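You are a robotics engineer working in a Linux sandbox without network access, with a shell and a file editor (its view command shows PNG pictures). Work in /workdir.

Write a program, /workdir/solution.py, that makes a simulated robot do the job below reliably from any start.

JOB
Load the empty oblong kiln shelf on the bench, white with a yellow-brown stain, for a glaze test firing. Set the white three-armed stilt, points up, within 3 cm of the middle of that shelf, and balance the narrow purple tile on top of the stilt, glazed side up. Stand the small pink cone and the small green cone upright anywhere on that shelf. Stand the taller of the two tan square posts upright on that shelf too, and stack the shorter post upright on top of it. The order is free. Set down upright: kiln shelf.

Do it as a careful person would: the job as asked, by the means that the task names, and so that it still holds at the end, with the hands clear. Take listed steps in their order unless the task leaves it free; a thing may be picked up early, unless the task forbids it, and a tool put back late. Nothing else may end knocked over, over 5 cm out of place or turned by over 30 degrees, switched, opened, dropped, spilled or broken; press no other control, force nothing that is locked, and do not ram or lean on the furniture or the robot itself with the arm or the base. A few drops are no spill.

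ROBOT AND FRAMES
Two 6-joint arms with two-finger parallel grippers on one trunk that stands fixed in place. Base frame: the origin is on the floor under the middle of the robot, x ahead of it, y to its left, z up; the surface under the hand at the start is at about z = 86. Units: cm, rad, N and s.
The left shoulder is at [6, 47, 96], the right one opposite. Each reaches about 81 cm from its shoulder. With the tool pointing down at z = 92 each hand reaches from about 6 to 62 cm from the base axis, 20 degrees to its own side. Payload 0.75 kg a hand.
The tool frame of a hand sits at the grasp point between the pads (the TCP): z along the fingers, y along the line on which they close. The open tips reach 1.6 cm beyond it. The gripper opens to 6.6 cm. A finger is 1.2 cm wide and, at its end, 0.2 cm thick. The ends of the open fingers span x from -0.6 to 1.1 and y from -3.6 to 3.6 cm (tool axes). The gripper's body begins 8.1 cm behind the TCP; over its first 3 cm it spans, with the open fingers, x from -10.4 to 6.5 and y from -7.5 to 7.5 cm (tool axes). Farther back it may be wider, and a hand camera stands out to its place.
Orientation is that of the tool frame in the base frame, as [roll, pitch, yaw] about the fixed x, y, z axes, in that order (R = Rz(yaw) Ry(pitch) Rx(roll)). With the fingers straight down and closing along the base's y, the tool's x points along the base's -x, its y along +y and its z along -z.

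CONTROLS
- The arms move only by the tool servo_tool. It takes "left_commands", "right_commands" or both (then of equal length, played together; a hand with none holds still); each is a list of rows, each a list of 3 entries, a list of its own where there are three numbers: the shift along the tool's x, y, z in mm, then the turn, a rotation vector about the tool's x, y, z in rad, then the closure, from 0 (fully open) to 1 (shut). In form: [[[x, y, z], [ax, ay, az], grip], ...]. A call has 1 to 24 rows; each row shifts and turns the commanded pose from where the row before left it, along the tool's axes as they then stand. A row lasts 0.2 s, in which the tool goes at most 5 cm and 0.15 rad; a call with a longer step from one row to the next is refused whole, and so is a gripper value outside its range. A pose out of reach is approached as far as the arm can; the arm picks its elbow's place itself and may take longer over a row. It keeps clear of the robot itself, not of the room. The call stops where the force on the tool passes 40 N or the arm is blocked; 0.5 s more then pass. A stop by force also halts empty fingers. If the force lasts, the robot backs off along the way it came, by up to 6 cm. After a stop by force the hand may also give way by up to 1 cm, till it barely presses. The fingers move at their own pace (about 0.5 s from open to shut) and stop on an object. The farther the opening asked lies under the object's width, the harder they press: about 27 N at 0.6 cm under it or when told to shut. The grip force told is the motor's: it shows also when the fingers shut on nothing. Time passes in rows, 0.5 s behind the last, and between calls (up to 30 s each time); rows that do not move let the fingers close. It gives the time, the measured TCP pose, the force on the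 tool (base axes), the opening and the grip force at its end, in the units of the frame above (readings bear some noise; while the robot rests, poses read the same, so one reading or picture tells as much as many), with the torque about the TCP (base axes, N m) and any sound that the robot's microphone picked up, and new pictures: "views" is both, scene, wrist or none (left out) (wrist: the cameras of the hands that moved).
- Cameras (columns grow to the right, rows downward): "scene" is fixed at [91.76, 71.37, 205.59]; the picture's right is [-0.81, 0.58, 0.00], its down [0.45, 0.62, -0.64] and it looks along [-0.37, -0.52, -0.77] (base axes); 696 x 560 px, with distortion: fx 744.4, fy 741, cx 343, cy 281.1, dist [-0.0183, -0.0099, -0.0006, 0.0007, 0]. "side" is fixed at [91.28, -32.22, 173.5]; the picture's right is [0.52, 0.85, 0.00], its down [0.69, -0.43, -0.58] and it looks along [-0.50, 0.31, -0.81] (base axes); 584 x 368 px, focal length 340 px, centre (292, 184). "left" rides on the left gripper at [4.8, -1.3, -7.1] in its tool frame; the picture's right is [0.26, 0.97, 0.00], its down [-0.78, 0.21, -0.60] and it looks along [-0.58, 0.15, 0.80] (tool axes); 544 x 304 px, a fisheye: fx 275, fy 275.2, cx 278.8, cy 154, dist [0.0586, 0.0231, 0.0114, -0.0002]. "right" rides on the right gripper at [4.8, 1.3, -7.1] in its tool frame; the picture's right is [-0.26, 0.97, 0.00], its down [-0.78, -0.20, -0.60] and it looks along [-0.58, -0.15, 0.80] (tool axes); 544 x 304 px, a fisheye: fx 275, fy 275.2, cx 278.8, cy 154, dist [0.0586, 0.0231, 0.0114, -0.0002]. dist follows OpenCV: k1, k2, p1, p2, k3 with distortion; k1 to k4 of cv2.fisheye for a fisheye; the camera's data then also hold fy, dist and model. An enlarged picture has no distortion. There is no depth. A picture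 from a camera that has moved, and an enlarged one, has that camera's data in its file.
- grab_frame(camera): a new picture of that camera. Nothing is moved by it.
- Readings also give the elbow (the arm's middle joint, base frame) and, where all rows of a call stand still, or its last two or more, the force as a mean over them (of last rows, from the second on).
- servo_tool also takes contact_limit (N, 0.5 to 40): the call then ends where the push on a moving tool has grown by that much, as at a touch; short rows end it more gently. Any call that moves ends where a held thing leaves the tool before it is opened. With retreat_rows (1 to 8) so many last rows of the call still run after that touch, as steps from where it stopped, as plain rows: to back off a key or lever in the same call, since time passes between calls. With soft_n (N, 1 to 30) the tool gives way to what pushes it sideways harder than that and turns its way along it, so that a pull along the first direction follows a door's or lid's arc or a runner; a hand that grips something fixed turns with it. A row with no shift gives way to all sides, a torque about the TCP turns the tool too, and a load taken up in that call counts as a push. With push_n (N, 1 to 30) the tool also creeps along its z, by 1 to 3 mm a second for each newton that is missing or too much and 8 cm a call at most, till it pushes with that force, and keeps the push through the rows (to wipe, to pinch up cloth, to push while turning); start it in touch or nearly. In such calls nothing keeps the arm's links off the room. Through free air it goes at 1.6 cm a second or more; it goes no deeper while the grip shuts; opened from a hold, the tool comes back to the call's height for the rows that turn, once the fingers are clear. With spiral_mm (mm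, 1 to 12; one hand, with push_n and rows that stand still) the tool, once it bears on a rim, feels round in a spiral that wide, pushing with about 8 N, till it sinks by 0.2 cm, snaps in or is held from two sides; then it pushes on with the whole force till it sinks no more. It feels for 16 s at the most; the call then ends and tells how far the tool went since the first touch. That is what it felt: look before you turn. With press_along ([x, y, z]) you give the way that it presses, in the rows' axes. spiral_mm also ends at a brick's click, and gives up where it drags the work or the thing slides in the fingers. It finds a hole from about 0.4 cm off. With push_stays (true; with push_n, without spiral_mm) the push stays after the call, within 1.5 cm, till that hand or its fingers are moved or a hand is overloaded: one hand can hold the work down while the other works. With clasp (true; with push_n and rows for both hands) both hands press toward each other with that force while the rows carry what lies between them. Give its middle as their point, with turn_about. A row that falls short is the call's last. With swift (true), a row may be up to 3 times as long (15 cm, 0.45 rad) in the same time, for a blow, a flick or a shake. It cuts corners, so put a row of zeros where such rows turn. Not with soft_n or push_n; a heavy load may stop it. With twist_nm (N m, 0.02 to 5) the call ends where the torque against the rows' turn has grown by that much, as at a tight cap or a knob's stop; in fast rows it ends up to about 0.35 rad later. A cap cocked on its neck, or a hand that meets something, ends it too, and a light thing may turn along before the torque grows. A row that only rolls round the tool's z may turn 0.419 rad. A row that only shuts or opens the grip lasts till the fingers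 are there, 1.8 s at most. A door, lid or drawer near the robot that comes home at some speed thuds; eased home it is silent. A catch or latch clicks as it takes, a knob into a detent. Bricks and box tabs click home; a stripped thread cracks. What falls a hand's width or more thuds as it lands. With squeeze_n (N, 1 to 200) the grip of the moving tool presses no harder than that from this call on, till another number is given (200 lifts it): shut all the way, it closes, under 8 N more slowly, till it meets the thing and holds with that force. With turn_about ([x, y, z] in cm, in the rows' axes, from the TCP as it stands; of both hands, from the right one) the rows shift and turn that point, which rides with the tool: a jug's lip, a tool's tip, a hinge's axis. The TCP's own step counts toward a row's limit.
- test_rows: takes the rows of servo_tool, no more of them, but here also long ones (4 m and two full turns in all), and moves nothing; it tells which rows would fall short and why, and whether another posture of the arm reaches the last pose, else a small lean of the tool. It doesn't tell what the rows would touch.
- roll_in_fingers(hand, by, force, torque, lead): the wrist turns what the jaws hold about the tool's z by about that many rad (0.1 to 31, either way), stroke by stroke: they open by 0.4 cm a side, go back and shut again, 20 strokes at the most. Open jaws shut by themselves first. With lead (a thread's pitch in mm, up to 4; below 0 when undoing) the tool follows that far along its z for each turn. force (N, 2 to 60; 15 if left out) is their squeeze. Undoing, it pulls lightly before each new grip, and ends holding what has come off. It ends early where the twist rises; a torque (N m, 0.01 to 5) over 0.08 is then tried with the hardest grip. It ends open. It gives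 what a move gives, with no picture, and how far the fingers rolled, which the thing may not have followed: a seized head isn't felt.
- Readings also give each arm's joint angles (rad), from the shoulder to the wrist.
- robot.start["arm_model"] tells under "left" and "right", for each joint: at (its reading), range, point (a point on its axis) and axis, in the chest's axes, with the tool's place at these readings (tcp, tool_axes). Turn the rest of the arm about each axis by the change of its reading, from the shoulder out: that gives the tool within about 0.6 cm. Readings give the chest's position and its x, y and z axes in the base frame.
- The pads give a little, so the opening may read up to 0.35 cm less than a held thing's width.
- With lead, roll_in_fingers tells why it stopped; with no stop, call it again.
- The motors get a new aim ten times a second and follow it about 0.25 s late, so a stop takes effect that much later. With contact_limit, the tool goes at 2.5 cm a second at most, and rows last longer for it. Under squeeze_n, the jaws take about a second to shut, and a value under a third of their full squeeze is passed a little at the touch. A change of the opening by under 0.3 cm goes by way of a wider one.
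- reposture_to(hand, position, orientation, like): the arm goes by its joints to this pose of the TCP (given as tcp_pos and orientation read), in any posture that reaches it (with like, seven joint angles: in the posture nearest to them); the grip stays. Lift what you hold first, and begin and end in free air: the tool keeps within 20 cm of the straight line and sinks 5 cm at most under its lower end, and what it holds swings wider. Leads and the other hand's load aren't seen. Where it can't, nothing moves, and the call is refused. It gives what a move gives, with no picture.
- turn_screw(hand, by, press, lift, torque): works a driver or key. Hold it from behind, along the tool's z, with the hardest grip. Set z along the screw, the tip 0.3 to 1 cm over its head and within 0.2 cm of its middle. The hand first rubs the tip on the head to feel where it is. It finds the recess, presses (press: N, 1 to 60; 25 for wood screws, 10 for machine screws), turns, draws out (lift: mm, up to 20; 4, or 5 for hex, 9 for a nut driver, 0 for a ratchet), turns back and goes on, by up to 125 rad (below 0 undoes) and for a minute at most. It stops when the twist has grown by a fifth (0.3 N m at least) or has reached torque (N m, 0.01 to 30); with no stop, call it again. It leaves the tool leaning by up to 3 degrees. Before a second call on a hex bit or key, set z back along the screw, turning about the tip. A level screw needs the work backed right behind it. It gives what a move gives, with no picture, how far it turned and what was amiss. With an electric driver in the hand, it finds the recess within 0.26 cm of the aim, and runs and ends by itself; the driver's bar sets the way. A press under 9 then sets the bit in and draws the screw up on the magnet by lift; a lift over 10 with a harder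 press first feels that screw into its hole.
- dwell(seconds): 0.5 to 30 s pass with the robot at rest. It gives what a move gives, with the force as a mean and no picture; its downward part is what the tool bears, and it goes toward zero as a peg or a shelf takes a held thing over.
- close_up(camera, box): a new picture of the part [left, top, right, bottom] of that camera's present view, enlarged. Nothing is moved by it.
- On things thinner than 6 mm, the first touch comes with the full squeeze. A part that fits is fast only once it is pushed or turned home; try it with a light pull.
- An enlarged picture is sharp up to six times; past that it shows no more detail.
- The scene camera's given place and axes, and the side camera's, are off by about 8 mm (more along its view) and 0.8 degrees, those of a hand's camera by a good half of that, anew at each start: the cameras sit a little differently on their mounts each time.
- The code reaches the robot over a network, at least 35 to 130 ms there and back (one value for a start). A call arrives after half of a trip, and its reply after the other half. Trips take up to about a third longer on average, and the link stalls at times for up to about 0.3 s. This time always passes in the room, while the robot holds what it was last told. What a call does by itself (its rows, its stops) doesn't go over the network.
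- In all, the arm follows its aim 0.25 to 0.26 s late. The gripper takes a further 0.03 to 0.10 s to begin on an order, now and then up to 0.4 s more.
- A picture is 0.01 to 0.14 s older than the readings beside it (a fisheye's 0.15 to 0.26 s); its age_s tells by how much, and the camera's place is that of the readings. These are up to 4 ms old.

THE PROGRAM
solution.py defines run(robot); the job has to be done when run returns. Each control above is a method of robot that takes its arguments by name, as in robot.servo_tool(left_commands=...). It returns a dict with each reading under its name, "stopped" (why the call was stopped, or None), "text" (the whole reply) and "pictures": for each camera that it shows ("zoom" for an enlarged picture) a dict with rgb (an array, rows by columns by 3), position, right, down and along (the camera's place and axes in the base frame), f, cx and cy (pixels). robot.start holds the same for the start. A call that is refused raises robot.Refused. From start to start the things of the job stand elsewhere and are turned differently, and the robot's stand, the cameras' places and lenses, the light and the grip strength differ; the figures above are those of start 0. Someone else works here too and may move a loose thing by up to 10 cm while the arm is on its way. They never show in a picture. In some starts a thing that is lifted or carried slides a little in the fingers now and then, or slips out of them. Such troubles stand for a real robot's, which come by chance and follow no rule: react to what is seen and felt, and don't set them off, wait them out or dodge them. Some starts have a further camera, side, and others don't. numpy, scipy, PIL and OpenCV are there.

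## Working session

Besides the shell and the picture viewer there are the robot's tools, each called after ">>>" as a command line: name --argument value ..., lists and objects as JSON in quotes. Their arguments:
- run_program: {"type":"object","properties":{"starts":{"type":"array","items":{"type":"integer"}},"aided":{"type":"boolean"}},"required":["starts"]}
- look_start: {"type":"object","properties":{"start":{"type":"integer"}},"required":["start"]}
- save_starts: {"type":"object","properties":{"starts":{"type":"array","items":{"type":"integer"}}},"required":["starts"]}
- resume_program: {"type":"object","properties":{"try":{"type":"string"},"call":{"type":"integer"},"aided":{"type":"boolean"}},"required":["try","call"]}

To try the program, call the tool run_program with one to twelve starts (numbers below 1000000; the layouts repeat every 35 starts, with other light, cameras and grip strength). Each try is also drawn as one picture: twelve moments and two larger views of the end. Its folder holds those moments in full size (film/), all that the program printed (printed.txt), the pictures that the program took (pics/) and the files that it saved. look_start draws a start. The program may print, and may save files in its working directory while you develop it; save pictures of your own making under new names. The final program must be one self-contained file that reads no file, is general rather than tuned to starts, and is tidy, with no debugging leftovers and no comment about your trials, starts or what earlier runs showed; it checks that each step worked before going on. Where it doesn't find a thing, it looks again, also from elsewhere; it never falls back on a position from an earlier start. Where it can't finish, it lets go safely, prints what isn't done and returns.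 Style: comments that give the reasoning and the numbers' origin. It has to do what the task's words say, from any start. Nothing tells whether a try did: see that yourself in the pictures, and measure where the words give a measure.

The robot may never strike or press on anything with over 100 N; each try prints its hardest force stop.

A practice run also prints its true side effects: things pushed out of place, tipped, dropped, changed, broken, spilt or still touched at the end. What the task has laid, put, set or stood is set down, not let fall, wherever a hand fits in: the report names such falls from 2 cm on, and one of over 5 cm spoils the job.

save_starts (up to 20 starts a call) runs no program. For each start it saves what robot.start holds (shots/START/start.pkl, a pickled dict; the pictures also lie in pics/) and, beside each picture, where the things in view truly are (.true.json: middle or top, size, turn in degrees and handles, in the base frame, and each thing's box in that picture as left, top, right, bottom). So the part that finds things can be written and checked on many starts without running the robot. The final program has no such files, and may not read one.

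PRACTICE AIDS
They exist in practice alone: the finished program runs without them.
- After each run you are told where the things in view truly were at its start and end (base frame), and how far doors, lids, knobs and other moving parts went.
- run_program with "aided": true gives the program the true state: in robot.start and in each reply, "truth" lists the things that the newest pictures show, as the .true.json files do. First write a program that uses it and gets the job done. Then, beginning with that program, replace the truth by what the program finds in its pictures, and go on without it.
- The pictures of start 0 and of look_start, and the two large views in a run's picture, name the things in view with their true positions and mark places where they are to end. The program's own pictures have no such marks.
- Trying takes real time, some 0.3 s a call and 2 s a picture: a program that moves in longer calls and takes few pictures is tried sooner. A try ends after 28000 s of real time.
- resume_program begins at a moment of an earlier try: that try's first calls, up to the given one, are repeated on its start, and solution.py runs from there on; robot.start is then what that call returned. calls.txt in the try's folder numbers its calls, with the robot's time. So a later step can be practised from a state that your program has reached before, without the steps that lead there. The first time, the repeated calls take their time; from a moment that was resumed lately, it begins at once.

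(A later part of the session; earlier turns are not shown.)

```bash
cd /workdir; cat dev/pA*.py; cat dev/an51.py dev/an52.py dev/devu.py
```

```text
# ---------------------------------------------------------------------------
# The job
# ---------------------------------------------------------------------------

TRAVEL_SPEED, CARRY_SPEED = 22.0, 11.0      # cm/s
# Between the fingers a thing can slide along the tool's x and z and swing about its y, little else.
IN_THE_HAND = [0.8, 0.15, 0.8, 0.03, 0.25, 0.03]
# The slides (cm down) and swings (rad) from which fits set out, about a centimetre apart at the far end.
# Held by one arm, the stilt can swing all the way round.
SLIDES = {**{name: (0, 0.5) for name in THINGS},
          "tall post": np.linspace(0, 4, 7), "short post": np.linspace(0, 2.5, 5)}
SWINGS = {**{name: np.arange(-2, 3) * 0.25 for name in THINGS},
          "stilt": np.arange(-12, 13) * 0.25, "tile": np.arange(-6, 7) * 0.1}
MASSES = {"tile": 0.06, "tall post": 0.3, "short post": 0.13}       # kg, as fired clay of that size weighs
# Vantage points high over the strip of loose things: reach, bearing inward, heading beside it, lean.
VANTAGES = [(38, 0.75, 0, 0.2), (45, 0.95, -0.9, 0.5), (58, 0.6, 0.2, 0.6), (44, 0.3, 0.8, 0.3),
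            (52, 1.05, 0, 0.3), (33, 0.2, 0, 0), (33, 1.15, -0.6, 0)]


def vantage(arm, reach, bearing, heading, lean, height=106):
    """The posture with the tool that far out from the shoulder; angles count toward the other arm."""
    inward = -np.sign(arm.chain.shoulder[1])
    place = arm.chain.shoulder[:2] + reach * np.array([np.cos(bearing), inward * np.sin(bearing)])
    return arm.chain.backward(pose(tool_turn(inward * (bearing + heading), lean), [*place, height]))


def parked(arm):
    """High and to the side, short of the bench's edge, where the arm hides nothing."""
    return vantage(arm, 27, -1.0, 0, 0, 116)


class Job:
    def __init__(self, robot):
        self.world = World(robot)
        self.arms = [Arm(robot, "left"), Arm(robot, "right")]
        self.held = None        # the plan for the thing in the hand
        self.attempt = None     # the arm at work, and the posture that it is making for
        self.given_up = set()   # things that even the hands' cameras did not find

    def travel(self, arm, goal):
        legs = free_path(self.world, arm, goal)
        if legs is None:
            raise Trouble(f"the {arm.name} arm has no free way")
        for leg in legs:
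            arm.follow(leg, TRAVEL_SPEED)

    def park(self, arm):
        """Up and in first, then round."""
        goal = parked(arm)
        if not arm.in_step:
            arm.get_in_step()
        if np.abs(arm.q - goal).max() > 0.15:
            drawn_in = np.r_[arm.q[0], goal[1:]]
            if self.world.clutter is None:
                arm.follow(between(arm.q, drawn_in), TRAVEL_SPEED)
            else:
                self.travel(arm, drawn_in)
            arm.follow(between(arm.q, goal), TRAVEL_SPEED)

    def calibrate(self, arm):
        """Looks from high up till three postures have told the arm's errors."""
        arm.open_to(OPEN)
        for place in VANTAGES:
            self.travel(arm, vantage(arm, *place))
            self.world.look(arm)
            if len(arm.sightings) >= 3:
                return
        raise Trouble(f"the {arm.name} hand's camera can't tell where it is")

    def hunt(self, name):
        """Looks for a missing thing with the hands' cameras: where it was, behind the posts as the scene
        camera sees them, then all over the bench and the shelf."""
        world, eye = self.world, self.world.scene_frame[:3, 3]
        points = [world.things[name][:3, 3]] * 2 if name in world.things else []
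        for post in filter(world.knows, ("tall post", "short post")):
            top = apply(world.things[post], 0.7 * SHAPES[post].height * UP)
            points.append(top + (top - eye) * (top[2] - BENCH_Z) / (eye[2] - top[2]))
        points += [np.array([35, y, BENCH_Z]) for y in (44, 22, 0, -22, -44)]
        points += [apply(world.shelf, [x, 0, SHELF_HEIGHT]) for x in (-15, 15)]
        eyes = []
        for point in points:
            point = np.r_[point[:2], world.ground(point)]
            arm, goal = viewpoint(world, self.arms, point, eyes[-1:])
            if arm is None:
                continue
            self.park(self.arms[arm is self.arms[0]])
            self.attempt = (arm, goal)
            arm.open_to(OPEN)
            self.travel(arm, goal)
            view = world.look(arm)
            eyes.append(view.frame[:3, 3])
            if world.search(view, name, world.places(name, point, 20), [UPRIGHT] + FALLEN[name]):
                return
        self.given_up.add(name)

    def watch(self, arm):
        """A look from the hand, which corrects the things in and near it. Any that has been moved is trouble.

        Gives the names of the things that it confirmed.
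        """
        world = self.world
        view, carried, seen = world.look(arm, self.held), [], []
        if self.held is not None:
            self.check_hold()
            self.refit_held(view)
            carried = [(SHAPES[self.held.name], self.in_hand())]
        for name, before in sorted(world.things.items(), key=lambda item: -item[1][2, 3]):
            if world.knows(name) and not world.loaded(name) and np.linalg.norm((before - arm.tool())[:2, 3]) < 14:
                seen += [name] * world.refresh(view, name, carried=carried)
                if not world.knows(name) or np.linalg.norm((world.things[name] - before)[:3, 3]) > 1.2:
                    raise Trouble(f"the {name} is not where it was")
        return seen

    def gap_for(self, arm, name, frame, grasp):
        """As wide as the neighbours allow, so that a hand that strays doesn't brush the thing."""
        def cost(spare):
            tools = (frame @ grasp.tool)[None]
            return access_cost(self.world, arm, name, frame, tools, opening(grasp.width, spare))[0] + 1 / spare
        return opening(grasp.width, min((ROOM_TO_LEAVE, ROOM_TO_PICK, 1.2), key=cost))

    def pick(self, plan):
        world, arm, name, grasp = self.world, plan.arm, plan.name, plan.grasp

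        def short_of(distance):
            tool = world.things[name] @ grasp.tool
            way = (withdrawn(name, world.things[name], tool) - tool)[:3, 3]
            return shifted(tool, way * min(distance / np.linalg.norm(way), 1))

        self.attempt = (arm, arm.posture(short_of(0)))
        planned = world.things[name]
        arm.open_to(self.gap_for(arm, name, planned, grasp))
        self.travel(arm, arm.posture(short_of(np.inf)))
        seen = self.watch(arm)
        self.check_grasp(plan, planned)
        arm.move(short_of(np.inf))
        arm.move(short_of(1.8), within=0.25)
        seen += self.watch(arm)
        self.check_grasp(plan, planned)
        if name not in seen:
            raise Trouble(f"the {name} does not show from here")
        arm.move(short_of(0), 3.0, 0.15, 4)
        tool = arm.tool()
        arm.open_to(0)
        # The pads give by up to 0.35 cm.
        if not -0.5 < arm.gap - grasp.width < 0.3:
            raise Trouble(f"the fingers did not close on the {name}")
        self.held = plan._replace(grasp=Grasp(inverse(world.things.pop(name)) @ tool, grasp.width))
        arm.load = MASSES.get(name, 0.0)
        arm.move(shifted(tool, LIFT * UP), 4.0)

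    def check_grasp(self, plan, planned):
        """A grasp was chosen for one pose of the thing, and may not suit a much corrected one."""
        if displacement(plan.name, self.world.things[plan.name], planned) > 1.5:
            raise Trouble(f"the {plan.name} lies otherwise than it seemed")

    def in_hand(self):
        """Where the held thing is."""
        return self.held.arm.tool() @ inverse(self.held.grasp.tool)

    def refit_held(self, near):
        """Sees how the thing now sits in the fingers. The scene camera shows what they hide from the hand's."""
        _, arm, name, grasp, _ = self.held
        axes = arm.tool() @ pose(np.eye(3), PINCH)
        far = self.world.scene(axes[:3, 3])
        hand = [(hand_shape(round(arm.gap, 1)), arm.tool())]
        views = [(near, [])] + [(far, hand + self.world.solids())] * (far is not None)

        def judged(frame):
            fits = [judge(view, name, frame, others) for view, others in views]
            share = sum(fit.share for fit in fits)
            return Fit(frame, sum(fit.quality * fit.share for fit in fits) / (share + 1e-6), share)

        def fit(depth, swing):
            change = pose(rot([0, swing, 0]), -depth * axes[2, :3] * [1, 0, 1])
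            return judged(fit_edges(views, name, axes @ change @ inverse(axes) @ self.in_hand(), IN_THE_HAND, axes))

        # A post that has slid along itself still fits with its long edges, so only a near-perfect fit ends the search.
        best = fit(0, 0)
        if best.quality < 0.95:
            rivals = [fit(*start) for start in itertools.product(SLIDES[name], SWINGS[name])]
            best = better(best, rivals, max(0.06, 0.7 - best.quality))
        # Where most of it is hidden, a fit can drift; then only a clear gain counts.
        if best.quality > max(STILL_THERE, judged(self.in_hand()).quality + (0.02 if best.share > 0.3 else 0.35)):
            self.held = self.held._replace(grasp=Grasp(inverse(best.frame) @ arm.tool(), grasp.width))

    def check_hold(self):
        """Fingers that have closed farther than the thing allows have lost it."""
        arm, name = self.held.arm, self.held.name
        if arm.gap < self.held.grasp.width - 0.6:
            self.world.things[name], self.held, arm.load = self.world.at_rest(name, self.in_hand()), None, 0.0
            self.world.lost.add(name)
            raise Trouble(f"the {name} has slipped out")

    def reroute(self, anywhere):
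        """Plans anew for the thing as it sits in the fingers; failing all else, to a spare place.

        Tells whether there is a way.
        """
        world, (_, arm, name, grasp, _), start = self.world, self.held, self.in_hand()

        def move(goals):
            return best_put(world, arm, name, start, (grasp.tool[None], np.array([grasp.width]), np.zeros(1)), goals)

        plan = None if anywhere else plan_thing(world, self.arms, name, start, move)
        if plan is None or np.isinf(plan.cost):
            plan = move(waiting_goals(world, name, start))
        if np.isfinite(plan.cost):
            self.held = plan
        return np.isfinite(plan.cost)

    def watch_load(self, plan):
        """A look on the way, which was chosen for one pose of the thing in the fingers and may not suit another."""
        self.watch(plan.arm)
        if displacement(plan.name, inverse(self.held.grasp.tool), inverse(plan.grasp.tool)) > 1.2:
            self.attempt = None
            raise Trouble(f"the {plan.name} has shifted in the fingers")

    def carry(self, plan):
        """To over the goal. Before the thing crosses anything, a look tells whether it still hangs as high."""
        path, _ = carry_path(self.world, plan.arm, plan.name, plan.grasp, self.in_hand(), plan.goal)
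        if path is None:
            raise Trouble(f"the way for the {plan.name} is barred")
        for leg in split_at_climbs(path):
            plan.arm.follow(plan.arm.posture(leg @ self.held.grasp.tool), CARRY_SPEED, 2)
            self.watch_load(plan)

    def put(self, anywhere=False):
        world, arm, name = self.world, self.held.arm, self.held.name
        self.watch(arm)
        if not self.reroute(anywhere):
            self.set_down()
            return
        plan, goal = self.held, self.held.goal
        # A goal on another thing follows that thing as the pictures correct it.
        support = SUPPORT[name] if on_support(name, goal) else None
        seat = goal if support is None else inverse(world.things[support]) @ goal

        def place():
            return seat if support is None else world.things[support] @ seat

        def over(height):
            tool = shifted(place(), height * UP) @ self.held.grasp.tool
            ground = gap_between(hand_shape(round(arm.gap, 1)), tool[None], grounds(world))[0]
            if arm.posture(tool)[2] < 0.63 or ground < -0.5:
                raise Trouble(f"the {name} has shifted too far in the fingers")
            return tool

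        self.attempt = (arm, arm.posture(over(0)))
        self.carry(plan)
        arm.move(over(hover_height(name, goal)), within=0.3)
        if support is not None:
            arm.move(over(1.6), 3.0, 0.2)
            self.watch_load(plan)
            arm.move(over(1.6), 3.0, 0.2)
        arm.move(over(0.5), 3.0, 0.2)
        arm.move(over(-0.06), 1.5, 0.15, 2)
        self.check_hold()
        self.release(place())
        self.watch(arm)

    def set_down(self):
        """Lowers a thing that has nowhere to go till it stands on what is under it, and lets go."""
        arm, name, frame = self.held.arm, self.held.name, self.in_hand()
        lower = np.array([shifted(frame, -depth * UP) for depth in np.arange(0, 30, 0.1)])
        frame = lower[(gap_between(SHAPES[name], lower, self.world.solids() + grounds(self.world)) < 0).argmax()]
        arm.move(frame @ self.held.grasp.tool, 3.0, 0.2)
        self.release(frame)

    def release(self, frame):
        _, arm, name, grasp, _ = self.held
        gap = self.gap_for(arm, name, frame, grasp)
        self.held, arm.load = None, 0.0
        self.world.note(name, self.world.at_rest(name, frame))
        arm.open_to(gap)
        arm.move(withdrawn(name, frame, arm.tool()), 5.0, 1.0)

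    def next_plan(self):
        world = self.world
        for name in THINGS:
            if not world.knows(name) or world.done(name) or world.loaded(name):
                continue
            # What belongs on another thing waits for that, unless it is in that thing's way.
            support = SUPPORT.get(name)
            if support is None or world.done(support) or world.knows(support) and world.loaded(support):
                plan = plan_thing(world, self.arms, name, world.things[name],
                                  functools.partial(plan_move, world, self.arms, name))
                if np.isfinite(plan.cost):
                    return plan
        return None

    def step(self):
        """Does the next thing that is to be done; False if there is none."""
        world, self.attempt = self.world, None
        if self.held is not None:
            self.put()
            return True
        for arm in self.arms:
            self.park(arm)
        if world.wood_map is None:
            world.map_bench()
        for arm in self.arms:
            if len(arm.sightings) < 3:
                self.calibrate(arm)
                self.park(arm)
        world.survey()
        # What is missing is found first, as a hand might run into it.
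        self.given_up = {name for name in self.given_up if not world.knows(name)}
        for name in THINGS:
            if not world.knows(name) and name not in self.given_up:
                self.hunt(name)
        for arm in self.arms:
            self.park(arm)
        plan = self.next_plan()
        if plan is not None:
            self.pick(plan)
        return plan is not None

    def recover(self):
        """After trouble: lifts a thing that is still held clear, else opens a low hand and raises it."""
        if self.attempt is not None:
            self.attempt[0].mishaps.append(self.attempt[1])
            self.attempt = None
        if self.held is not None:
            arm = self.held.arm
            arm.send(arm.rest_rows(3))
            self.check_hold()
            if not arm.in_step:
                arm.move(shifted(arm.tool(), LIFT * UP), 4.0, 1.0)
                arm.get_in_step()
            return
        for arm in self.arms:
            if arm.grip == 1:
                arm.open_to(arm.gap + 1.6)
            rise = min(102 - apply(arm.tool(), PINCH)[2], 7)
            if rise > 0:
                way = UP - arm.tool()[:3, 2]
                arm.move(shifted(arm.tool(), rise * way / way[2]), 5.0, 1.0)


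def run(robot):
    job = Job(robot)

    def tried(action):
        """The action's result, or None after trouble, from which the arms are then freed."""
        try:
            return action()
        except (Trouble, robot.Refused) as trouble:
            print(f"Looking again, as {trouble}.")
        for _ in range(3):
            with contextlib.suppress(Trouble, robot.Refused):
                return job.recover()

    # The job takes twelve steps; the rest are for troubles.
    for _ in range(45):
        if tried(job.step) is False:
            break
    for action in (lambda: job.put(anywhere=True), job.set_down):
        if job.held is not None:
            tried(action)
    for arm in job.arms:
        tried(functools.partial(job.park, arm))
    left = [name for name in THINGS if not job.world.done(name)]
    print("Not done: " + ", ".join(left) + "." if left else "The shelf is loaded.")
from devu import *
def stitched(run):
    fs=sorted(glob.glob(f'/workdir/runs/{run}/pics/*.png')); k=[i for i,f in enumerate(fs) if f.endswith('_scene.png')][1]
    return stitch(View(load_pic(fs[k][:-4])),[View(load_pic(f[:-4])) for f in fs[k+1:k+10]])
if __name__=='__main__':
    v=stitched(sys.argv[1]); g=v.frame.copy(); r=find_shelf(v); f,share=fit_shelf(v,r,level=True); print(r[:3,3],f[:3,3],share,difference(v.frame,g))
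    im=u8(v); raw=im.copy()
    m=edge_matches(v,SHAPES['shelf'],f,8,(),True); miss=edge_misses(v,m,f)
    for p,e,s in zip(m[2],miss,m[3]): cv2.circle(im,(int(p[0]*8),int(p[1]*8)),12,(0,255,0) if abs(e)<1.5 and s>0.04 else (255,0,0),-1,cv2.LINE_AA,3)
    p=v.project(apply(f,SHAPES['shelf'].corners)); lo=(p.min(0)-30).astype(int).clip(0); hi=(p.max(0)+30).astype(int)
    save(np.hstack([x[lo[1]:hi[1],lo[0]:hi[0]] for x in (raw,im)]))
from an51 import *
out=[]
for run in sys.argv[1:]:
    v=stitched(run); grid = plane_grid(25, 105, -75, 75, SHELF_Z, 0.5); pixels = v.project(grid)
    tone = tones(sample(v.rgb, pixels)) - wood_tone(v)
    known = v.shows(pixels) & (tone[..., 0] > -0.8)
    white = known & (tone[..., 0] > 0.08) & (tone[..., 1] < -0.05) & (tone[..., 2] < -0.06)
    im=sample(v.rgb,pixels).astype(np.uint8); w=np.where(white,255,np.where(known,90,0)).astype(np.uint8)[...,None].repeat(3,-1)
    r=find_shelf(v); c=apply(r,[[*(COAT_HALF*s),0] for s in ((1,1),(-1,1),(-1,-1),(1,-1))]); 
    both=cv2.resize(np.hstack([im,w]),None,fx=2.5,fy=2.5,interpolation=cv2.INTER_NEAREST)
    for off in (0,160): cv2.polylines(both,[(((c[:,:2]-[25,-75])/0.5+[off+0.5,0.5])*2.5).astype(np.int32)],True,(255,0,0))
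    out.append(both); print(yaw_of(r)/DEG, np.median(tone[white],0))
save(np.hstack(out))
import sys; sys.path.insert(0,'/workdir/dev')
from lib import *
import pickle,time,json,glob
np.set_printoptions(precision=2,suppress=True,linewidth=170)
NAMES={'kiln stilt':'stilt','liner tile':'tile','firing cone':'pink cone','guard cone':'green cone','kiln post':'tall post','short kiln post':'short post'}
def truth_poses(things):
    o={}
    for t in things:
        if t['name']=='half kiln shelf' and 'top' in t: o['shelf']=flat_pose(*t['top'][:2],86,t['yaw']*DEG)
        if t['name'] in NAMES:
            F=flat_pose(*t['centre'][:2],t['foot_top_z'][0],t['yaw']*DEG)
            if t['name']=='kiln stilt': F=F@flat_pose(-0.59,0,0,0)
            o[NAMES[t['name']]]=F
    return o
def shot(s):
    d=pickle.load(open(f'/workdir/shots/{s}/start.pkl','rb')); tt=[]
    for f in glob.glob(f'/workdir/shots/{s}/pics/*.true.json'): tt+=json.load(open(f))['things']
    return d,truth_poses(tt)
def draw(view,shape,frame,im,col=(0,255,0)):
    p=view.project(apply(frame,shape.points[shape.visible(apply(inverse(frame),view.frame[:3,3]))]))
    for q in p.clip(-1e4,1e4): cv2.circle(im,(int(q[0]*8),int(q[1]*8)),6,col,-1,cv2.LINE_AA,3)
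def u8(v): return np.ascontiguousarray(v.rgb.clip(0,255).astype(np.uint8))
def save(im,f='/workdir/dev/v.png'): cv2.imwrite(f,im[...,::-1])
def sheet(ims,n):
    ims=list(ims)+[np.zeros_like(ims[0])]*(-len(ims)%n)
    return np.vstack([np.hstack(ims[i:i+n]) for i in range(0,len(ims),n)])
SETS=(5,7,11,19,20,21,29,31,32)
def load_set(s):
    D=pickle.load(open(f'/workdir/dev/set{s}.pkl','rb'))
    for v in [D['scene'],D['whole']]+D['wrist']: v.rgb=v.rgb.astype(np.float32); v.smooth=blur(v.rgb,0.8); v.wood=wood_tone(v) if v.shows(v.project(plane_grid(26,50,-60,60,86,0.7))).sum()>50 else None
    return D
def load_view(run,n):
    d=pickle.load(open(glob.glob(f'/workdir/runs/{run}')[0]+'/v%03d.pkl'%n,'rb')); v=View.__new__(View)
    v.rgb=cv2.imdecode(d['rgb'],1).astype(np.float32); v.size=np.array(v.rgb.shape[1::-1]); v.smooth=blur(v.rgb,0.8)
    v.usable=np.unpackbits(d['usable'])[:v.size.prod()].reshape(v.rgb.shape[:2])>0
    for k in ('frame','focal','centre','lens','dist','wood'): setattr(v,k,d[k])
    return v,d
def overlay(run,n):
    v,d=load_view(run,n); im=u8(v)
    for k,f in d['things'].items(): draw(v,SHAPES[k],f,im)
    if d['held']: draw(v,SHAPES[d['held'][0]],d['held'][1],im,(255,0,0))
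    cv2.putText(im,str(n),(5,20),0,0.7,(255,255,0),2); return im
def load_pic(path):
    d=json.load(open(path+'.json')); d['rgb']=cv2.imread(path+'.png')[...,::-1].copy(); return d
```

```bash
cd /workdir; cat dev/p6*.py dev/p7*.py; cat dev/dbg.py
```

```text
# ---------------------------------------------------------------------------
# An arm's geometry. Joint order: waist, shoulder, elbow, forearm roll, wrist pitch, tool roll.
# ---------------------------------------------------------------------------

JOINTS = [0, 1, 3, 4, 5, 6]     # the readings list a seventh joint, which is fixed
TOOL_IN_LINK = np.array([[0.0, 0, 1], [0, 1, 0], [-1, 0, 0]])


def turns(axis, angles):
    """Rotation matrices about one coordinate axis for an array of angles."""
    angles = np.asarray(angles, float)
    i, j = (axis + 1) % 3, (axis + 2) % 3
    result = np.zeros(angles.shape + (3, 3))
    result[..., axis, axis] = 1
    result[..., i, i] = result[..., j, j] = np.cos(angles)
    result[..., j, i], result[..., i, j] = np.sin(angles), -np.sin(angles)
    return result


def tool_turn(heading, lean):
    """Fingers down, tipped by `lean` toward the heading; the camera is on the side behind."""
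    return turns(2, heading) @ turns(1, np.pi / 2 - np.asarray(lean)) @ TOOL_IN_LINK


def poses(turn, place):
    """Like pose, for arrays."""
    result = np.zeros(np.broadcast_shapes(turn.shape[:-2], np.shape(place)[:-1]) + (4, 4))
    result[..., :3, :3], result[..., :3, 3], result[..., 3, 3] = turn, place, 1
    return result


class Chain:
    """Closed-form kinematics of the arm as its motors see it; works on arrays of postures."""

    def __init__(self, model, chest):
        at, points = np.array(model["at"])[JOINTS], np.array(model["point"])[JOINTS]
        self.limits = np.array(model["range"])[JOINTS]
        self.mirror = np.sign(model["axis"][0][2])
        self.shoulder = points[1] + [0, 0, chest[2]]
        links = np.array([points[2] - points[1], points[4] - points[2], model["tcp"] - points[4]])
        self.lengths = np.linalg.norm(links, axis=1)
        flat = links @ turns(2, self.mirror * at[0])
        self.zero = np.arctan2(-flat[:2, 2], flat[:2, 0]) - [at[1], at[1] + at[2]]

    def forward(self, q):
        """The tool's pose, the elbow and the wrist."""
        q = np.moveaxis(np.asarray(q, float), -1, 0)
        waist = turns(2, self.mirror * q[0])
        upper, fore = waist @ turns(1, self.zero[0] + q[1]), waist @ turns(1, self.zero[1] + q[1] + q[2])
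        hand = fore @ turns(0, self.mirror * q[3]) @ turns(1, q[4]) @ turns(0, self.mirror * q[5])
        elbow = self.shoulder + self.lengths[0] * upper[..., 0]
        wrist = elbow + self.lengths[1] * fore[..., 0]
        return poses(hand @ TOOL_IN_LINK, wrist + self.lengths[2] * hand[..., 0]), elbow, wrist

    def backward(self, tool):
        """The posture with the elbow up and the wrist bent down; out of reach, the arm is straight."""
        hand = tool[..., :3, :3] @ TOOL_IN_LINK.T
        x, y, z = np.moveaxis(tool[..., :3, 3] - self.lengths[2] * hand[..., 0] - self.shoulder, -1, 0)
        a, b = self.lengths[:2]
        azimuth = np.arctan2(y, x)
        bend = np.arccos(np.clip((x * x + y * y + z * z - a * a - b * b) / (2 * a * b), -1, 1))
        upper = np.arctan2(-z, np.hypot(x, y)) - np.arctan2(b * np.sin(bend), a + b * np.cos(bend))
        m = np.swapaxes(turns(2, azimuth) @ turns(1, upper + bend), -1, -2) @ hand
        return np.stack([self.mirror * azimuth, upper - self.zero[0], bend + self.zero[0] - self.zero[1],
                         self.mirror * np.arctan2(m[..., 1, 0], -m[..., 2, 0]),
                         np.arccos(m[..., 0, 0].clip(-1, 1)),
                         self.mirror * np.arctan2(m[..., 0, 1], m[..., 0, 2])], -1)


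# ---------------------------------------------------------------------------
# The hand, in its tool frame, measured in close-ups
# ---------------------------------------------------------------------------

OPEN = 6.6
# The pads slope back by 5 degrees, so the fingers hold with the edges of their tips, which are 1 cm
# long. This is the middle between those edges.
PINCH = np.array([0.35, 0.0, 1.6])
# Slices through a finger: z, the span in x, and the span in y counted from the tip's inner edge.
FINGER = [(1.61, -0.13, 0.83, 0.01, 0.2), (-2.4, -1.55, 1.66, 0.39, 1.9), (-3.6, -2.0, 1.95, 0.5, 2.35),
          (-5.2, -2.75, 2.9, 0.62, 2.6), (-7.5, -2.1, 2.1, 0.7, 2.7)]
# The rail, the wrist and the two camera housings, each with 0.5 cm to spare.
HAND_BODY = [box(-2.7, 2.7, -8, 8, -10.8, -7.2), np.vstack([ring(4.2, -22.5), ring(4.2, -10)])] + [
    [(x, y, z) for x, z in profile for y in (-2.9, 2.9)] for profile in (
        [(2, -7.5), (5.7, -6.2), (6.9, -8), (5.5, -9.6), (2, -9.6)],
        [(-4, -8.3), (-10.4, -8.8), (-12.1, -12), (-7.6, -14.5), (-2, -13.5)])]


def fingers(gap, slices=FINGER):
    return [[(x, side * (gap / 2 + y), z) for z, x0, x1, y0, y1 in slices for x in (x0, x1) for y in (y0, y1)]
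            for side in (-1, 1)]


@functools.cache
def hand_shape(gap):
    return Shape(fingers(gap) + HAND_BODY, spacing=0.55)


def fit_mount(view, gap):
    """Where a hand's camera sits, from the outlines of the open fingers; None if they don't show.

    The view's frame is the camera's given pose in the tool frame, which may be off by over a centimetre.
    """
    shape, given = Shape(fingers(gap, FINGER[:2]), spacing=0.12), view.frame
    shape.blunt[:] = True
    # The model's cut through the fingers is no real edge.
    cut = FINGER[1][0] + 0.05
    seen = shape.visible(given[:3, 3]) & (shape.points[:, 2] > cut)
    points, outward = shape.points[seen], np.cross(shape.tangents[seen], shape.points[seen] - given[:3, 3])
    outward *= 0.12 * np.sign((outward * (shape.first + shape.second)[seen]).sum(1, keepdims=True)) / np.linalg.norm(
        outward, axis=1, keepdims=True)
    # A rough search first, for the shifts that put black just inside the outline and light just outside.
    shifts = np.array(list(itertools.product(np.arange(-1.8, 1.81, 0.18), repeat=3)))
    level = np.log(view.smooth.max(-1) + 25)
    inside, outside = (sample(level, view.project(points + side * outward - shifts[:, None])) for side in (-1, 1))
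    best = (0.85, None)
    for shift in shifts[np.argsort(-ramp(outside - inside, 0, 0.6).mean(1))[[0, 3, 8, 20]]]:
        x = np.r_[shift, np.zeros(3)]
        for reach in (7, 5, 3):
            view.frame = nudged(given, x)
            matches = edge_matches(view, shape, np.eye(4), reach)
            matches = tuple(part[matches[0][:, 2] > cut] for part in matches)
            found = strong(matches, 0.2)
            x, _ = robust_fit(lambda p: edge_misses(view, found, np.eye(4), nudged(given, p)), x,
                              [0.5] * 3 + [0.008] * 3, max(0.15 * reach, 0.5), 4)
        share = (np.abs(edge_misses(view, found, np.eye(4), nudged(given, x))) < 0.8).sum() / len(points)
        if share > best[0]:
            best = (share, nudged(given, x))
    return best[1]


# ---------------------------------------------------------------------------
# Driving an arm
# ---------------------------------------------------------------------------

class Trouble(Exception):
    """A step did not go as planned; the job goes on from a fresh look."""


# How far the six joints' zeros and the scene camera's frame (shift, turn) may be off.
CALIBRATION_SPREAD = np.array([0.04, 0.02, 0.02, 0.06, 0.04, 0.05, 2.5, 2.5, 0.2, 0.003, 0.003, 0.015])
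MOST_LEAD = 0.015       # rad a joint, which presses with 15 to 25 N


class Arm:
    """One arm: what it was last told, what its motors read, and where its tool truly is.

    Postures are motor readings. Poses are in the scene camera's frame, in which the things are known.
    """

    def __init__(self, robot, name):
        self.robot, self.name = robot, name
        self.chain = Chain(robot.start["arm_model"][name], robot.start["chest position"])
        self.read(robot.start)
        self.told, self.grip, self.load = self.reading, 0.0, 0.0
        self.given_mount = inverse(self.reading) @ View(robot.start["pictures"][name]).frame
        # Per joint: the way it last went, where it last went on, and what its aim must lead it by.
        self.way, self.anchor, self.lead = np.zeros(6), self.q.copy(), np.zeros(6)
        self.offsets, self.base, self.mount, self.sightings = np.zeros(6), np.eye(4), None, []
        self.in_step, self.mishaps = False, []

    def read(self, reply):
        turn = Rotation.from_euler("xyz", reply[self.name + "_orientation"]).as_matrix()
        self.reading = pose(turn, reply[self.name + "_tcp_pos"])
        self.q, self.gap = self.chain.backward(self.reading), reply[self.name + "_finger_gap"]

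    def tool(self, q=None):
        return self.base @ self.chain.forward((self.q if q is None else q) + self.offsets)[0]

    def posture(self, tool):
        return self.chain.backward(inverse(self.base) @ tool) - self.offsets

    def calibrate(self, tool, covariance):
        """Takes in a sighting of the tool's true pose. The readings' error is a fixed angle a joint."""
        floor = np.diag([0.06] * 3 + [0.0015] * 3) ** 2
        self.sightings.append((self.q, tool, np.linalg.inv(np.linalg.cholesky(covariance + floor))))
        postures = np.array([sighting[0] for sighting in self.sightings])

        def residuals(x):
            tools = nudged(np.eye(4), x[6:]) @ self.chain.forward(postures + x[:6])[0]
            return np.concatenate([weight @ difference(seen, model)
                                   for model, (_, seen, weight) in zip(tools, self.sightings)])

        # Unweighted rounds first: at the outset every sighting looks like an outlier.
        x, _ = robust_fit(lambda p: residuals(p) / 5, np.zeros(12), CALIBRATION_SPREAD, 10, 1)
        x, _ = robust_fit(residuals, x, CALIBRATION_SPREAD, 1.5, 6)
        self.offsets, self.base = x[:6], nudged(np.eye(4), x[6:])
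        # What is left, such as the bending under a load, holds near this posture.
        model = self.tool()
        rest = floor @ np.linalg.solve(floor + covariance, difference(tool, model))
        self.base = nudged(model, rest) @ inverse(model) @ self.base

    def strain(self, q):
        """Per joint, the aim that makes up for gravity, and how far friction holds the joint back.

        Both grow with the levers; the factors, in mrad, are a least-squares fit of aim less reading.
        """
        frame, elbow, wrist = self.chain.forward(np.r_[0, q[1:]])
        tool, elbow, wrist = np.array([frame[:3, 3], elbow, wrist]) - self.chain.shoulder
        upper, fore, hand = elbow[0], tool[0] - elbow[0], tool[0] - wrist[0]
        sag = [0, -0.62 * upper - 0.35 * fore - 0.38 * self.load * tool[0], -(0.17 + 0.16 * self.load) * fore,
               0.44 * self.chain.mirror * tool[1], -(0.21 + 1.2 * self.load) * hand, 0]
        return 1e-3 * np.array([sag, [2.7, 10.0 + 0.32 * upper + 0.1 * fore, 6.4, 1.1, 3.0, 2.6]])

    def get_in_step(self):
        """Rows count from the pose last commanded, which no reading tells; this makes it a known one."""
        aim = self.q + self.strain(self.q)[0]
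        target = self.chain.forward(aim)[0]
        self.read(self.robot.reposture_to(
            hand=self.name, position=target[:3, 3].tolist(), like=np.insert(aim, 2, 0).tolist(),
            orientation=Rotation.from_matrix(target[:3, :3]).as_euler("xyz").tolist()))
        self.told, self.in_step = target, True

    def lose_step(self, why):
        """After a stop, the robot counts further rows from about where the tool is."""
        self.told, self.in_step = self.reading, False
        raise Trouble(why)

    def send(self, rows):
        in_step, self.in_step = self.in_step, False
        for first in range(0, len(rows), 24):
            reply = self.robot.servo_tool(**{self.name + "_commands": rows[first:first + 24]})
            self.read(reply)
            if reply["stopped"] or "out of reach" in reply["text"]:
                self.lose_step(reply["stopped"] or f"the {self.name} arm fell short")
        self.in_step = in_step

    def rest_rows(self, count):
        return [[[0, 0, 0], [0, 0, 0], self.grip]] * count

    def play(self, postures, rest):
        """One row a posture. Each joint is aimed beyond it by the friction of the way it goes."""
        # Told to pass a joint's end, or to straighten the elbow beyond 0.6 rad, the robot would stop short
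        # without a word and count further rows from there.
        low, high = self.chain.limits.T + [[0.04], [-0.04]]
        low[2] = 0.62
        rows, self.anchor, postures = [], self.q.copy(), np.clip(postures, low, high)
        for q in postures:
            # A step of the encoders, 1.5 mrad, is no reason to turn round.
            moved = np.abs(q - self.anchor) > 0.0016
            self.way[moved], self.anchor[moved] = np.sign(q - self.anchor)[moved], q[moved]
            sag, friction = self.strain(q)
            target = self.chain.forward(np.clip(q + sag + self.way * friction + self.lead, low, high))[0]
            step = difference(target, self.told)
            parts = int(max(np.linalg.norm(step[:3]) / 4.9, np.linalg.norm(step[3:]) / 0.147)) + 1
            for _ in range(parts):
                axes = self.told[:3, :3].T
                rows.append([(10 * axes @ step[:3] / parts).tolist(), (axes @ step[3:] / parts).tolist(), self.grip])
                self.told = nudged(self.told, step / parts)
        self.send(rows + self.rest_rows(rest))
        # Friction and sag leave the tool up to 1.5 cm and 2 degrees off.
        off = difference(self.reading, self.chain.forward(postures[-1])[0])
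        if np.linalg.norm(off[:3]) > 3 or np.linalg.norm(off[3:]) > 4 * DEG:
            self.lose_step(f"the {self.name} arm is not where it was sent")

    def follow(self, path, speed, rest=0):
        """Along closely spaced postures, easing in and out, at up to `speed` cm/s or 0.03 rad a cm."""
        tools = self.chain.forward(path)[0]
        steps = np.array([difference(b, a) for a, b in zip(tools, tools[1:])])
        lengths = np.r_[0, np.cumsum(1e-6 + np.maximum(np.linalg.norm(steps[:, :3], axis=1),
                                                       np.linalg.norm(steps[:, 3:], axis=1) / 0.03))]
        # Easing makes the fastest row 1.5 times the mean; a long way is split over calls.
        rows = 1.5 * lengths[-1] / (0.2 * speed)
        calls = int(rows / 19) + 1
        share = np.linspace(0, 1, int(rows / calls) + 3)[1:]
        self.lead *= 0.5
        for call in range(calls):
            at = (call + share ** 2 * (3 - 2 * share)) / calls * lengths[-1]
            postures = np.array([np.interp(at, lengths, joint) for joint in path.T]).T
            self.play(postures, rest if call == calls - 1 else 1)

    def line(self, tool):
        """Postures along the straight way from where the tool is to that pose."""
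        start = self.tool()
        step = difference(tool, start)
        return self.posture(np.array([nudged(start, share * step) for share in np.linspace(0, 1, 12)]))

    def miss(self, tool):
        """From where the fingertips are to where that pose has them."""
        return apply(tool, PINCH) - apply(self.tool(), PINCH)

    def move(self, tool, speed=6.0, within=0.4, tries=3):
        """Straight to the pose, then corrected till the fingertips are within that many cm of it."""
        goal = self.posture(tool)
        if np.abs(goal - self.q).max() > 0.02:
            self.follow(self.line(tool), speed, 2)
        elif np.linalg.norm(self.miss(tool)) > within:
            self.play([goal], 2)
        for _ in range(tries):
            if np.linalg.norm(self.miss(tool)) < within:
                break
            # A joint that fell short gets more lead; one that went too far mainly has to turn round.
            # The lead is bounded, as the hand may be standing on something.
            error = goal - self.q
            self.lead = (self.lead + np.where(error * self.way > 0, 0.8, 0.4) * error).clip(-MOST_LEAD, MOST_LEAD)
            self.play([goal], 2)
        if np.linalg.norm(self.miss(tool)) > within and np.abs(self.lead).max() > 0.8 * MOST_LEAD:
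            # It does stand on something, and eases off so that the fingers can move without dragging.
            self.lead[:] = 0
            self.play([self.posture(shifted(self.tool(), 0.12 * UP))], 2)

    def open_to(self, gap):
        grip = float(np.clip(1 - gap / OPEN, 0, 1))
        if grip != self.grip:
            self.grip = grip
            self.send(self.rest_rows(3))

    def picture(self):
        """A wide view from the hand, without distortion, with the fingers masked."""
        # The picture is up to 0.26 s old, and the arm creeps for about a second after a move.
        self.send(self.rest_rows(1))
        view = View(self.robot.close_up(camera=self.name, box=[60, 0, 484, 304])["pictures"]["zoom"])
        self.q = self.chain.backward(view.frame @ inverse(self.given_mount))
        view.frame = self.given_mount
        if self.mount is None and self.gap > 6:
            self.mount = fit_mount(view, self.gap)
        view.frame = self.given_mount if self.mount is None else self.mount
        # The fingers are black, and the bench shows through their frames.
        outline = grow(silhouette(view, Shape(fingers(self.gap)), np.eye(4)), 4)
        view.usable = ~grow(outline & (view.smooth.max(-1) < 75), 3)
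        view.frame = self.tool() @ view.frame
        return view




# ======== development logging (not part of the final program) ========
import pickle, time, traceback, os
_LOG = open('log.txt', 'w'); _T0 = time.time(); _S = dict(t=0.0, truth={}, n=0, calls=0, pics=0, job=None)
_NAMES = {'kiln stilt': 'stilt', 'liner tile': 'tile', 'firing cone': 'pink cone', 'guard cone': 'green cone', 'kiln post': 'tall post', 'short kiln post': 'short post', 'half kiln shelf': 'shelf'}
np.set_printoptions(precision=2, suppress=True, linewidth=200)
def log(*a):
    print('%6.1f' % _S['t'], *a, file=_LOG, flush=True)
class _Spy:
    def __init__(self, robot): self.r = robot; self.start = robot.start; self.Refused = robot.Refused; self.see(robot.start)
    def see(self, r):
        _S['t'] = r.get('time_s', _S['t'])
        for t in r.get('truth') or []:
            if t['name'] in _NAMES and 'centre' in t:
                n = _NAMES[t['name']]; c = np.array(t.get('centre', t.get('top'))); old = _S['truth'].get(n)
                _S.setdefault('raw', {})[n] = (_S['calls'], t)
                if old is None or np.abs(c - old[0]).max() > 0.15 or abs(t.get('yaw', 0) - old[1]) > 2:
                    log('      TRUTH', n, c, 'y%s t%s' % (t.get('yaw'), t.get('tilt')), 'foot', t['foot_top_z'][0])
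                    _S['truth'][n] = (c, t.get('yaw', 0))
    def __getattr__(self, k):
        def f(**kw):
            r = getattr(self.r, k)(**kw); _S['calls'] += 1; _S['pics'] += len(r.get('pictures') or {}); self.see(r)
            if r.get('stopped') or 'out of reach' in r['text'] or 'sound' in r['text'].lower():
                log('  CALL', _S['calls'], k, r.get('stopped'), '|', ' | '.join(l for l in r['text'].split('\n') if not l.startswith(('left_', 'right_', 'chest', 'time', 'left joints', 'right joints')))[:500])
            return r
        return f
def _wrap(obj, name, after):
    old = getattr(obj, name) if not isinstance(obj, dict) else obj[name]
    def new(*a, **k):
        t = time.process_time(); r = old(*a, **k); after(r, time.process_time() - t, *a, **k); return r
    if isinstance(obj, dict): obj[name] = new
    else: setattr(obj, name, new)
def _draw(view, shape, frame, im, col):
    p = view.project(apply(frame, shape.points[shape.visible(apply(inverse(frame), view.frame[:3, 3]))]))
    for q in p.clip(-1e4, 1e4): cv2.circle(im, (int(q[0] * 8), int(q[1] * 8)), 6, col, -1, cv2.LINE_AA, 3)
def _keep(view, tag):
    job = _S['job']; _S['n'] += 1
    d = dict(rgb=cv2.imencode('.png', view.rgb.clip(0, 255).astype(np.uint8))[1], usable=np.packbits(view.usable), frame=view.frame, focal=view.focal, centre=view.centre, lens=view.lens, dist=view.dist, wood=view.wood,
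             things=dict(job.world.things), shelf=job.world.shelf, tag=tag, call=_S['calls'],
             held=None if job.held is None else (job.held.name, job.in_hand(), job.held.arm.tool()), gap=job.held and job.held.arm.gap, truth=dict(_S.get('raw', {})))
    pickle.dump(d, open('v%03d.pkl' % _S['n'], 'wb')); return 'v%03d' % _S['n']
def _pp(f): return '(%.2f %.2f %.2f y%.0f%s)' % (*f[:3, 3], yaw_of(f) / DEG, '' if f[2, 2] > 0.9999 else ' t%.1f' % (np.arccos(min(f[2, 2], 1)) / DEG))
_oc = Arm.calibrate
def _cal(self, tool, cov):
    d = difference(tool, self.tool()); _oc(self, tool, cov)
    _S['cal'] = 'was off %s %s deg sd %.2f' % (d[:3], d[3:] / DEG, np.sqrt(np.trace(cov[:3, :3])))
Arm.calibrate = _cal
_wrap(World, 'look', lambda v, t, w, arm, *a: log('  look', arm.name, _keep(v, 'look'), 'c%d' % _S['calls'], _S.pop('cal', 'NOT LOCATED'), '' if arm.mount is not None else 'NO MOUNT'))
_wrap(World, 'scene', lambda v, t, w, *a: v is not None and log('  scene', _keep(v, 'scene'), 'c%d' % _S['calls'], *a))
_wrap(World, 'map_bench', lambda r, t, w: log('map %.0fs' % t, 'shelf', _pp(w.shelf), *[n + _pp(f) for n, f in w.things.items()]))
_wrap(World, 'search', lambda r, t, w, v, n, *a: log('   search', n, r and _pp(w.things[n]), '%.1fs' % t))
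_oj = judge
def judge(view, name, frame, others):
    r = _oj(view, name, frame, others); _S.setdefault('judged', []).append(r); return r
_obf = best_fit
def best_fit(*a):
    r = _obf(*a); _S.setdefault('bf', r); return r
_ochk = World.refresh
def _chk(self, view, name, *a, **k):
    old = self.things[name]; _S.pop('bf', None); r = _ochk(self, view, name, *a, **k); new = self.things[name]; d = difference(new, old)
    if r or _S['bf'].share > 0.3: log('   check', name, r, 'q%.2f s%.2f' % _S['bf'][1:], d[:3], d[3:] / DEG, 'LOST' * (name in self.lost))
    return r
World.refresh = _chk
_owh = Job.refit_held
def _wh(self, view):
    _S['judged'] = []; old = self.held.grasp.tool; was = self.in_hand(); _owh(self, view); new = self.held.grasp.tool; P = pose(np.eye(3), PINCH)
    d = difference(inverse(P) @ inverse(new) @ old @ P, np.eye(4))
    at = lambda f: ' '.join('%.2f/%.2f' % r[1:] for r in [r for r in _S['judged'] if np.allclose(r.frame, f)][-2:])
    log('   in hand', at(self.in_hand()), 'u', at(was), 'n%d' % len(_S['judged']), d[:3], d[3:] / DEG, 'gap', self.held.arm.gap, _pp(self.in_hand()))
Job.refit_held = _wh
_omv = Arm.move
def _mv(self, tool, *a, **k):
    c = _S['calls']; _S['first'] = None; _omv(self, tool, *a, **k)
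    log('  move', self.name, apply(tool, PINCH), 'first', _S.get('first'), 'miss', self.miss(tool), '%.1f deg' % (np.linalg.norm(difference(tool, self.tool())[3:]) / DEG), 'calls', _S['calls'] - c, 'lead', (self.lead * 1000).round())
Arm.move = _mv
_ofo = Arm.follow
def _fo(self, path, speed, rest=0):
    _ofo(self, path, speed, rest)
    if 8 < speed < 15: log('  follow', self.name, speed, 'miss', self.miss(self.tool(path[-1])), 'q', self.q)
    else: _S['first'] = self.miss(self.tool(path[-1]))
Arm.follow = _fo
_wrap(Arm, 'open_to', lambda r, t, arm, g: log('  gap', g, '->', arm.gap, 'c%d' % _S['calls']))
_wrap(globals(), 'plan_thing', lambda p, t, w, arms, n, *m: log('PLAN' if n in w.things else ' replan', n, '%.1f' % p.cost, '%.0fs' % t, *([] if p.goal is None else [p.arm.name, n in w.things and _pp(w.things[n]), '->', _pp(p.goal), 'lean %.0f' % (np.arcsin(-p.grasp.tool[2, 0]) / DEG), 'at', apply(p.grasp.tool, PINCH), 'c%d' % _S['calls']])))
_wrap(Job, 'hunt', lambda r, t, j, n: log('HUNTED', n, j.world.knows(n)))
_wrap(Arm, 'get_in_step', lambda r, t, a: log('  sync', a.name, 'c%d' % _S['calls'], ((a.chain.backward(a.told) - a.q) * 1000).round()))
_oinit = Job.__init__
def _init(self, robot): _S['job'] = self; _oinit(self, robot)
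Job.__init__ = _init
_otr = Trouble.__init__
def _tr(self, *a): log('TROUBLE', *a, 'c%d' % _S['calls']); _otr(self, *a)
Trouble.__init__ = _tr
_S['joints'] = []
_opl = Arm.play
def _pl(self, postures, rest):
    q0 = self.q.copy(); _opl(self, postures, rest)
    _S['joints'].append(dict(arm=self.name, aim=self.chain.backward(self.told), q=self.q.copy(), q0=q0, goal=np.array(postures[-1]), way=self.way.copy(), lead=self.lead.copy(), rest=rest, n=len(postures), load=self.load, held=_S['job'].held and _S['job'].held.name, z=apply(self.tool(), PINCH)[2], t=_S['t']))
Arm.play = _pl
_run = run
def run(robot):
    try: _run(_Spy(robot))
    except Exception:
        log(traceback.format_exc()); print(traceback.format_exc()[-700:])
    w = _S['job'].world; pickle.dump(_S['joints'], open('joints.pkl', 'wb'))
    if w.shelf is not None: log('END shelf', _pp(w.shelf), *[n + _pp(f) for n, f in w.things.items()])
    print('sim %.0f real %.0f cpu %.0f calls %d pics %d' % (_S['t'], time.time() - _T0, time.process_time(), _S['calls'], _S['pics']))
```

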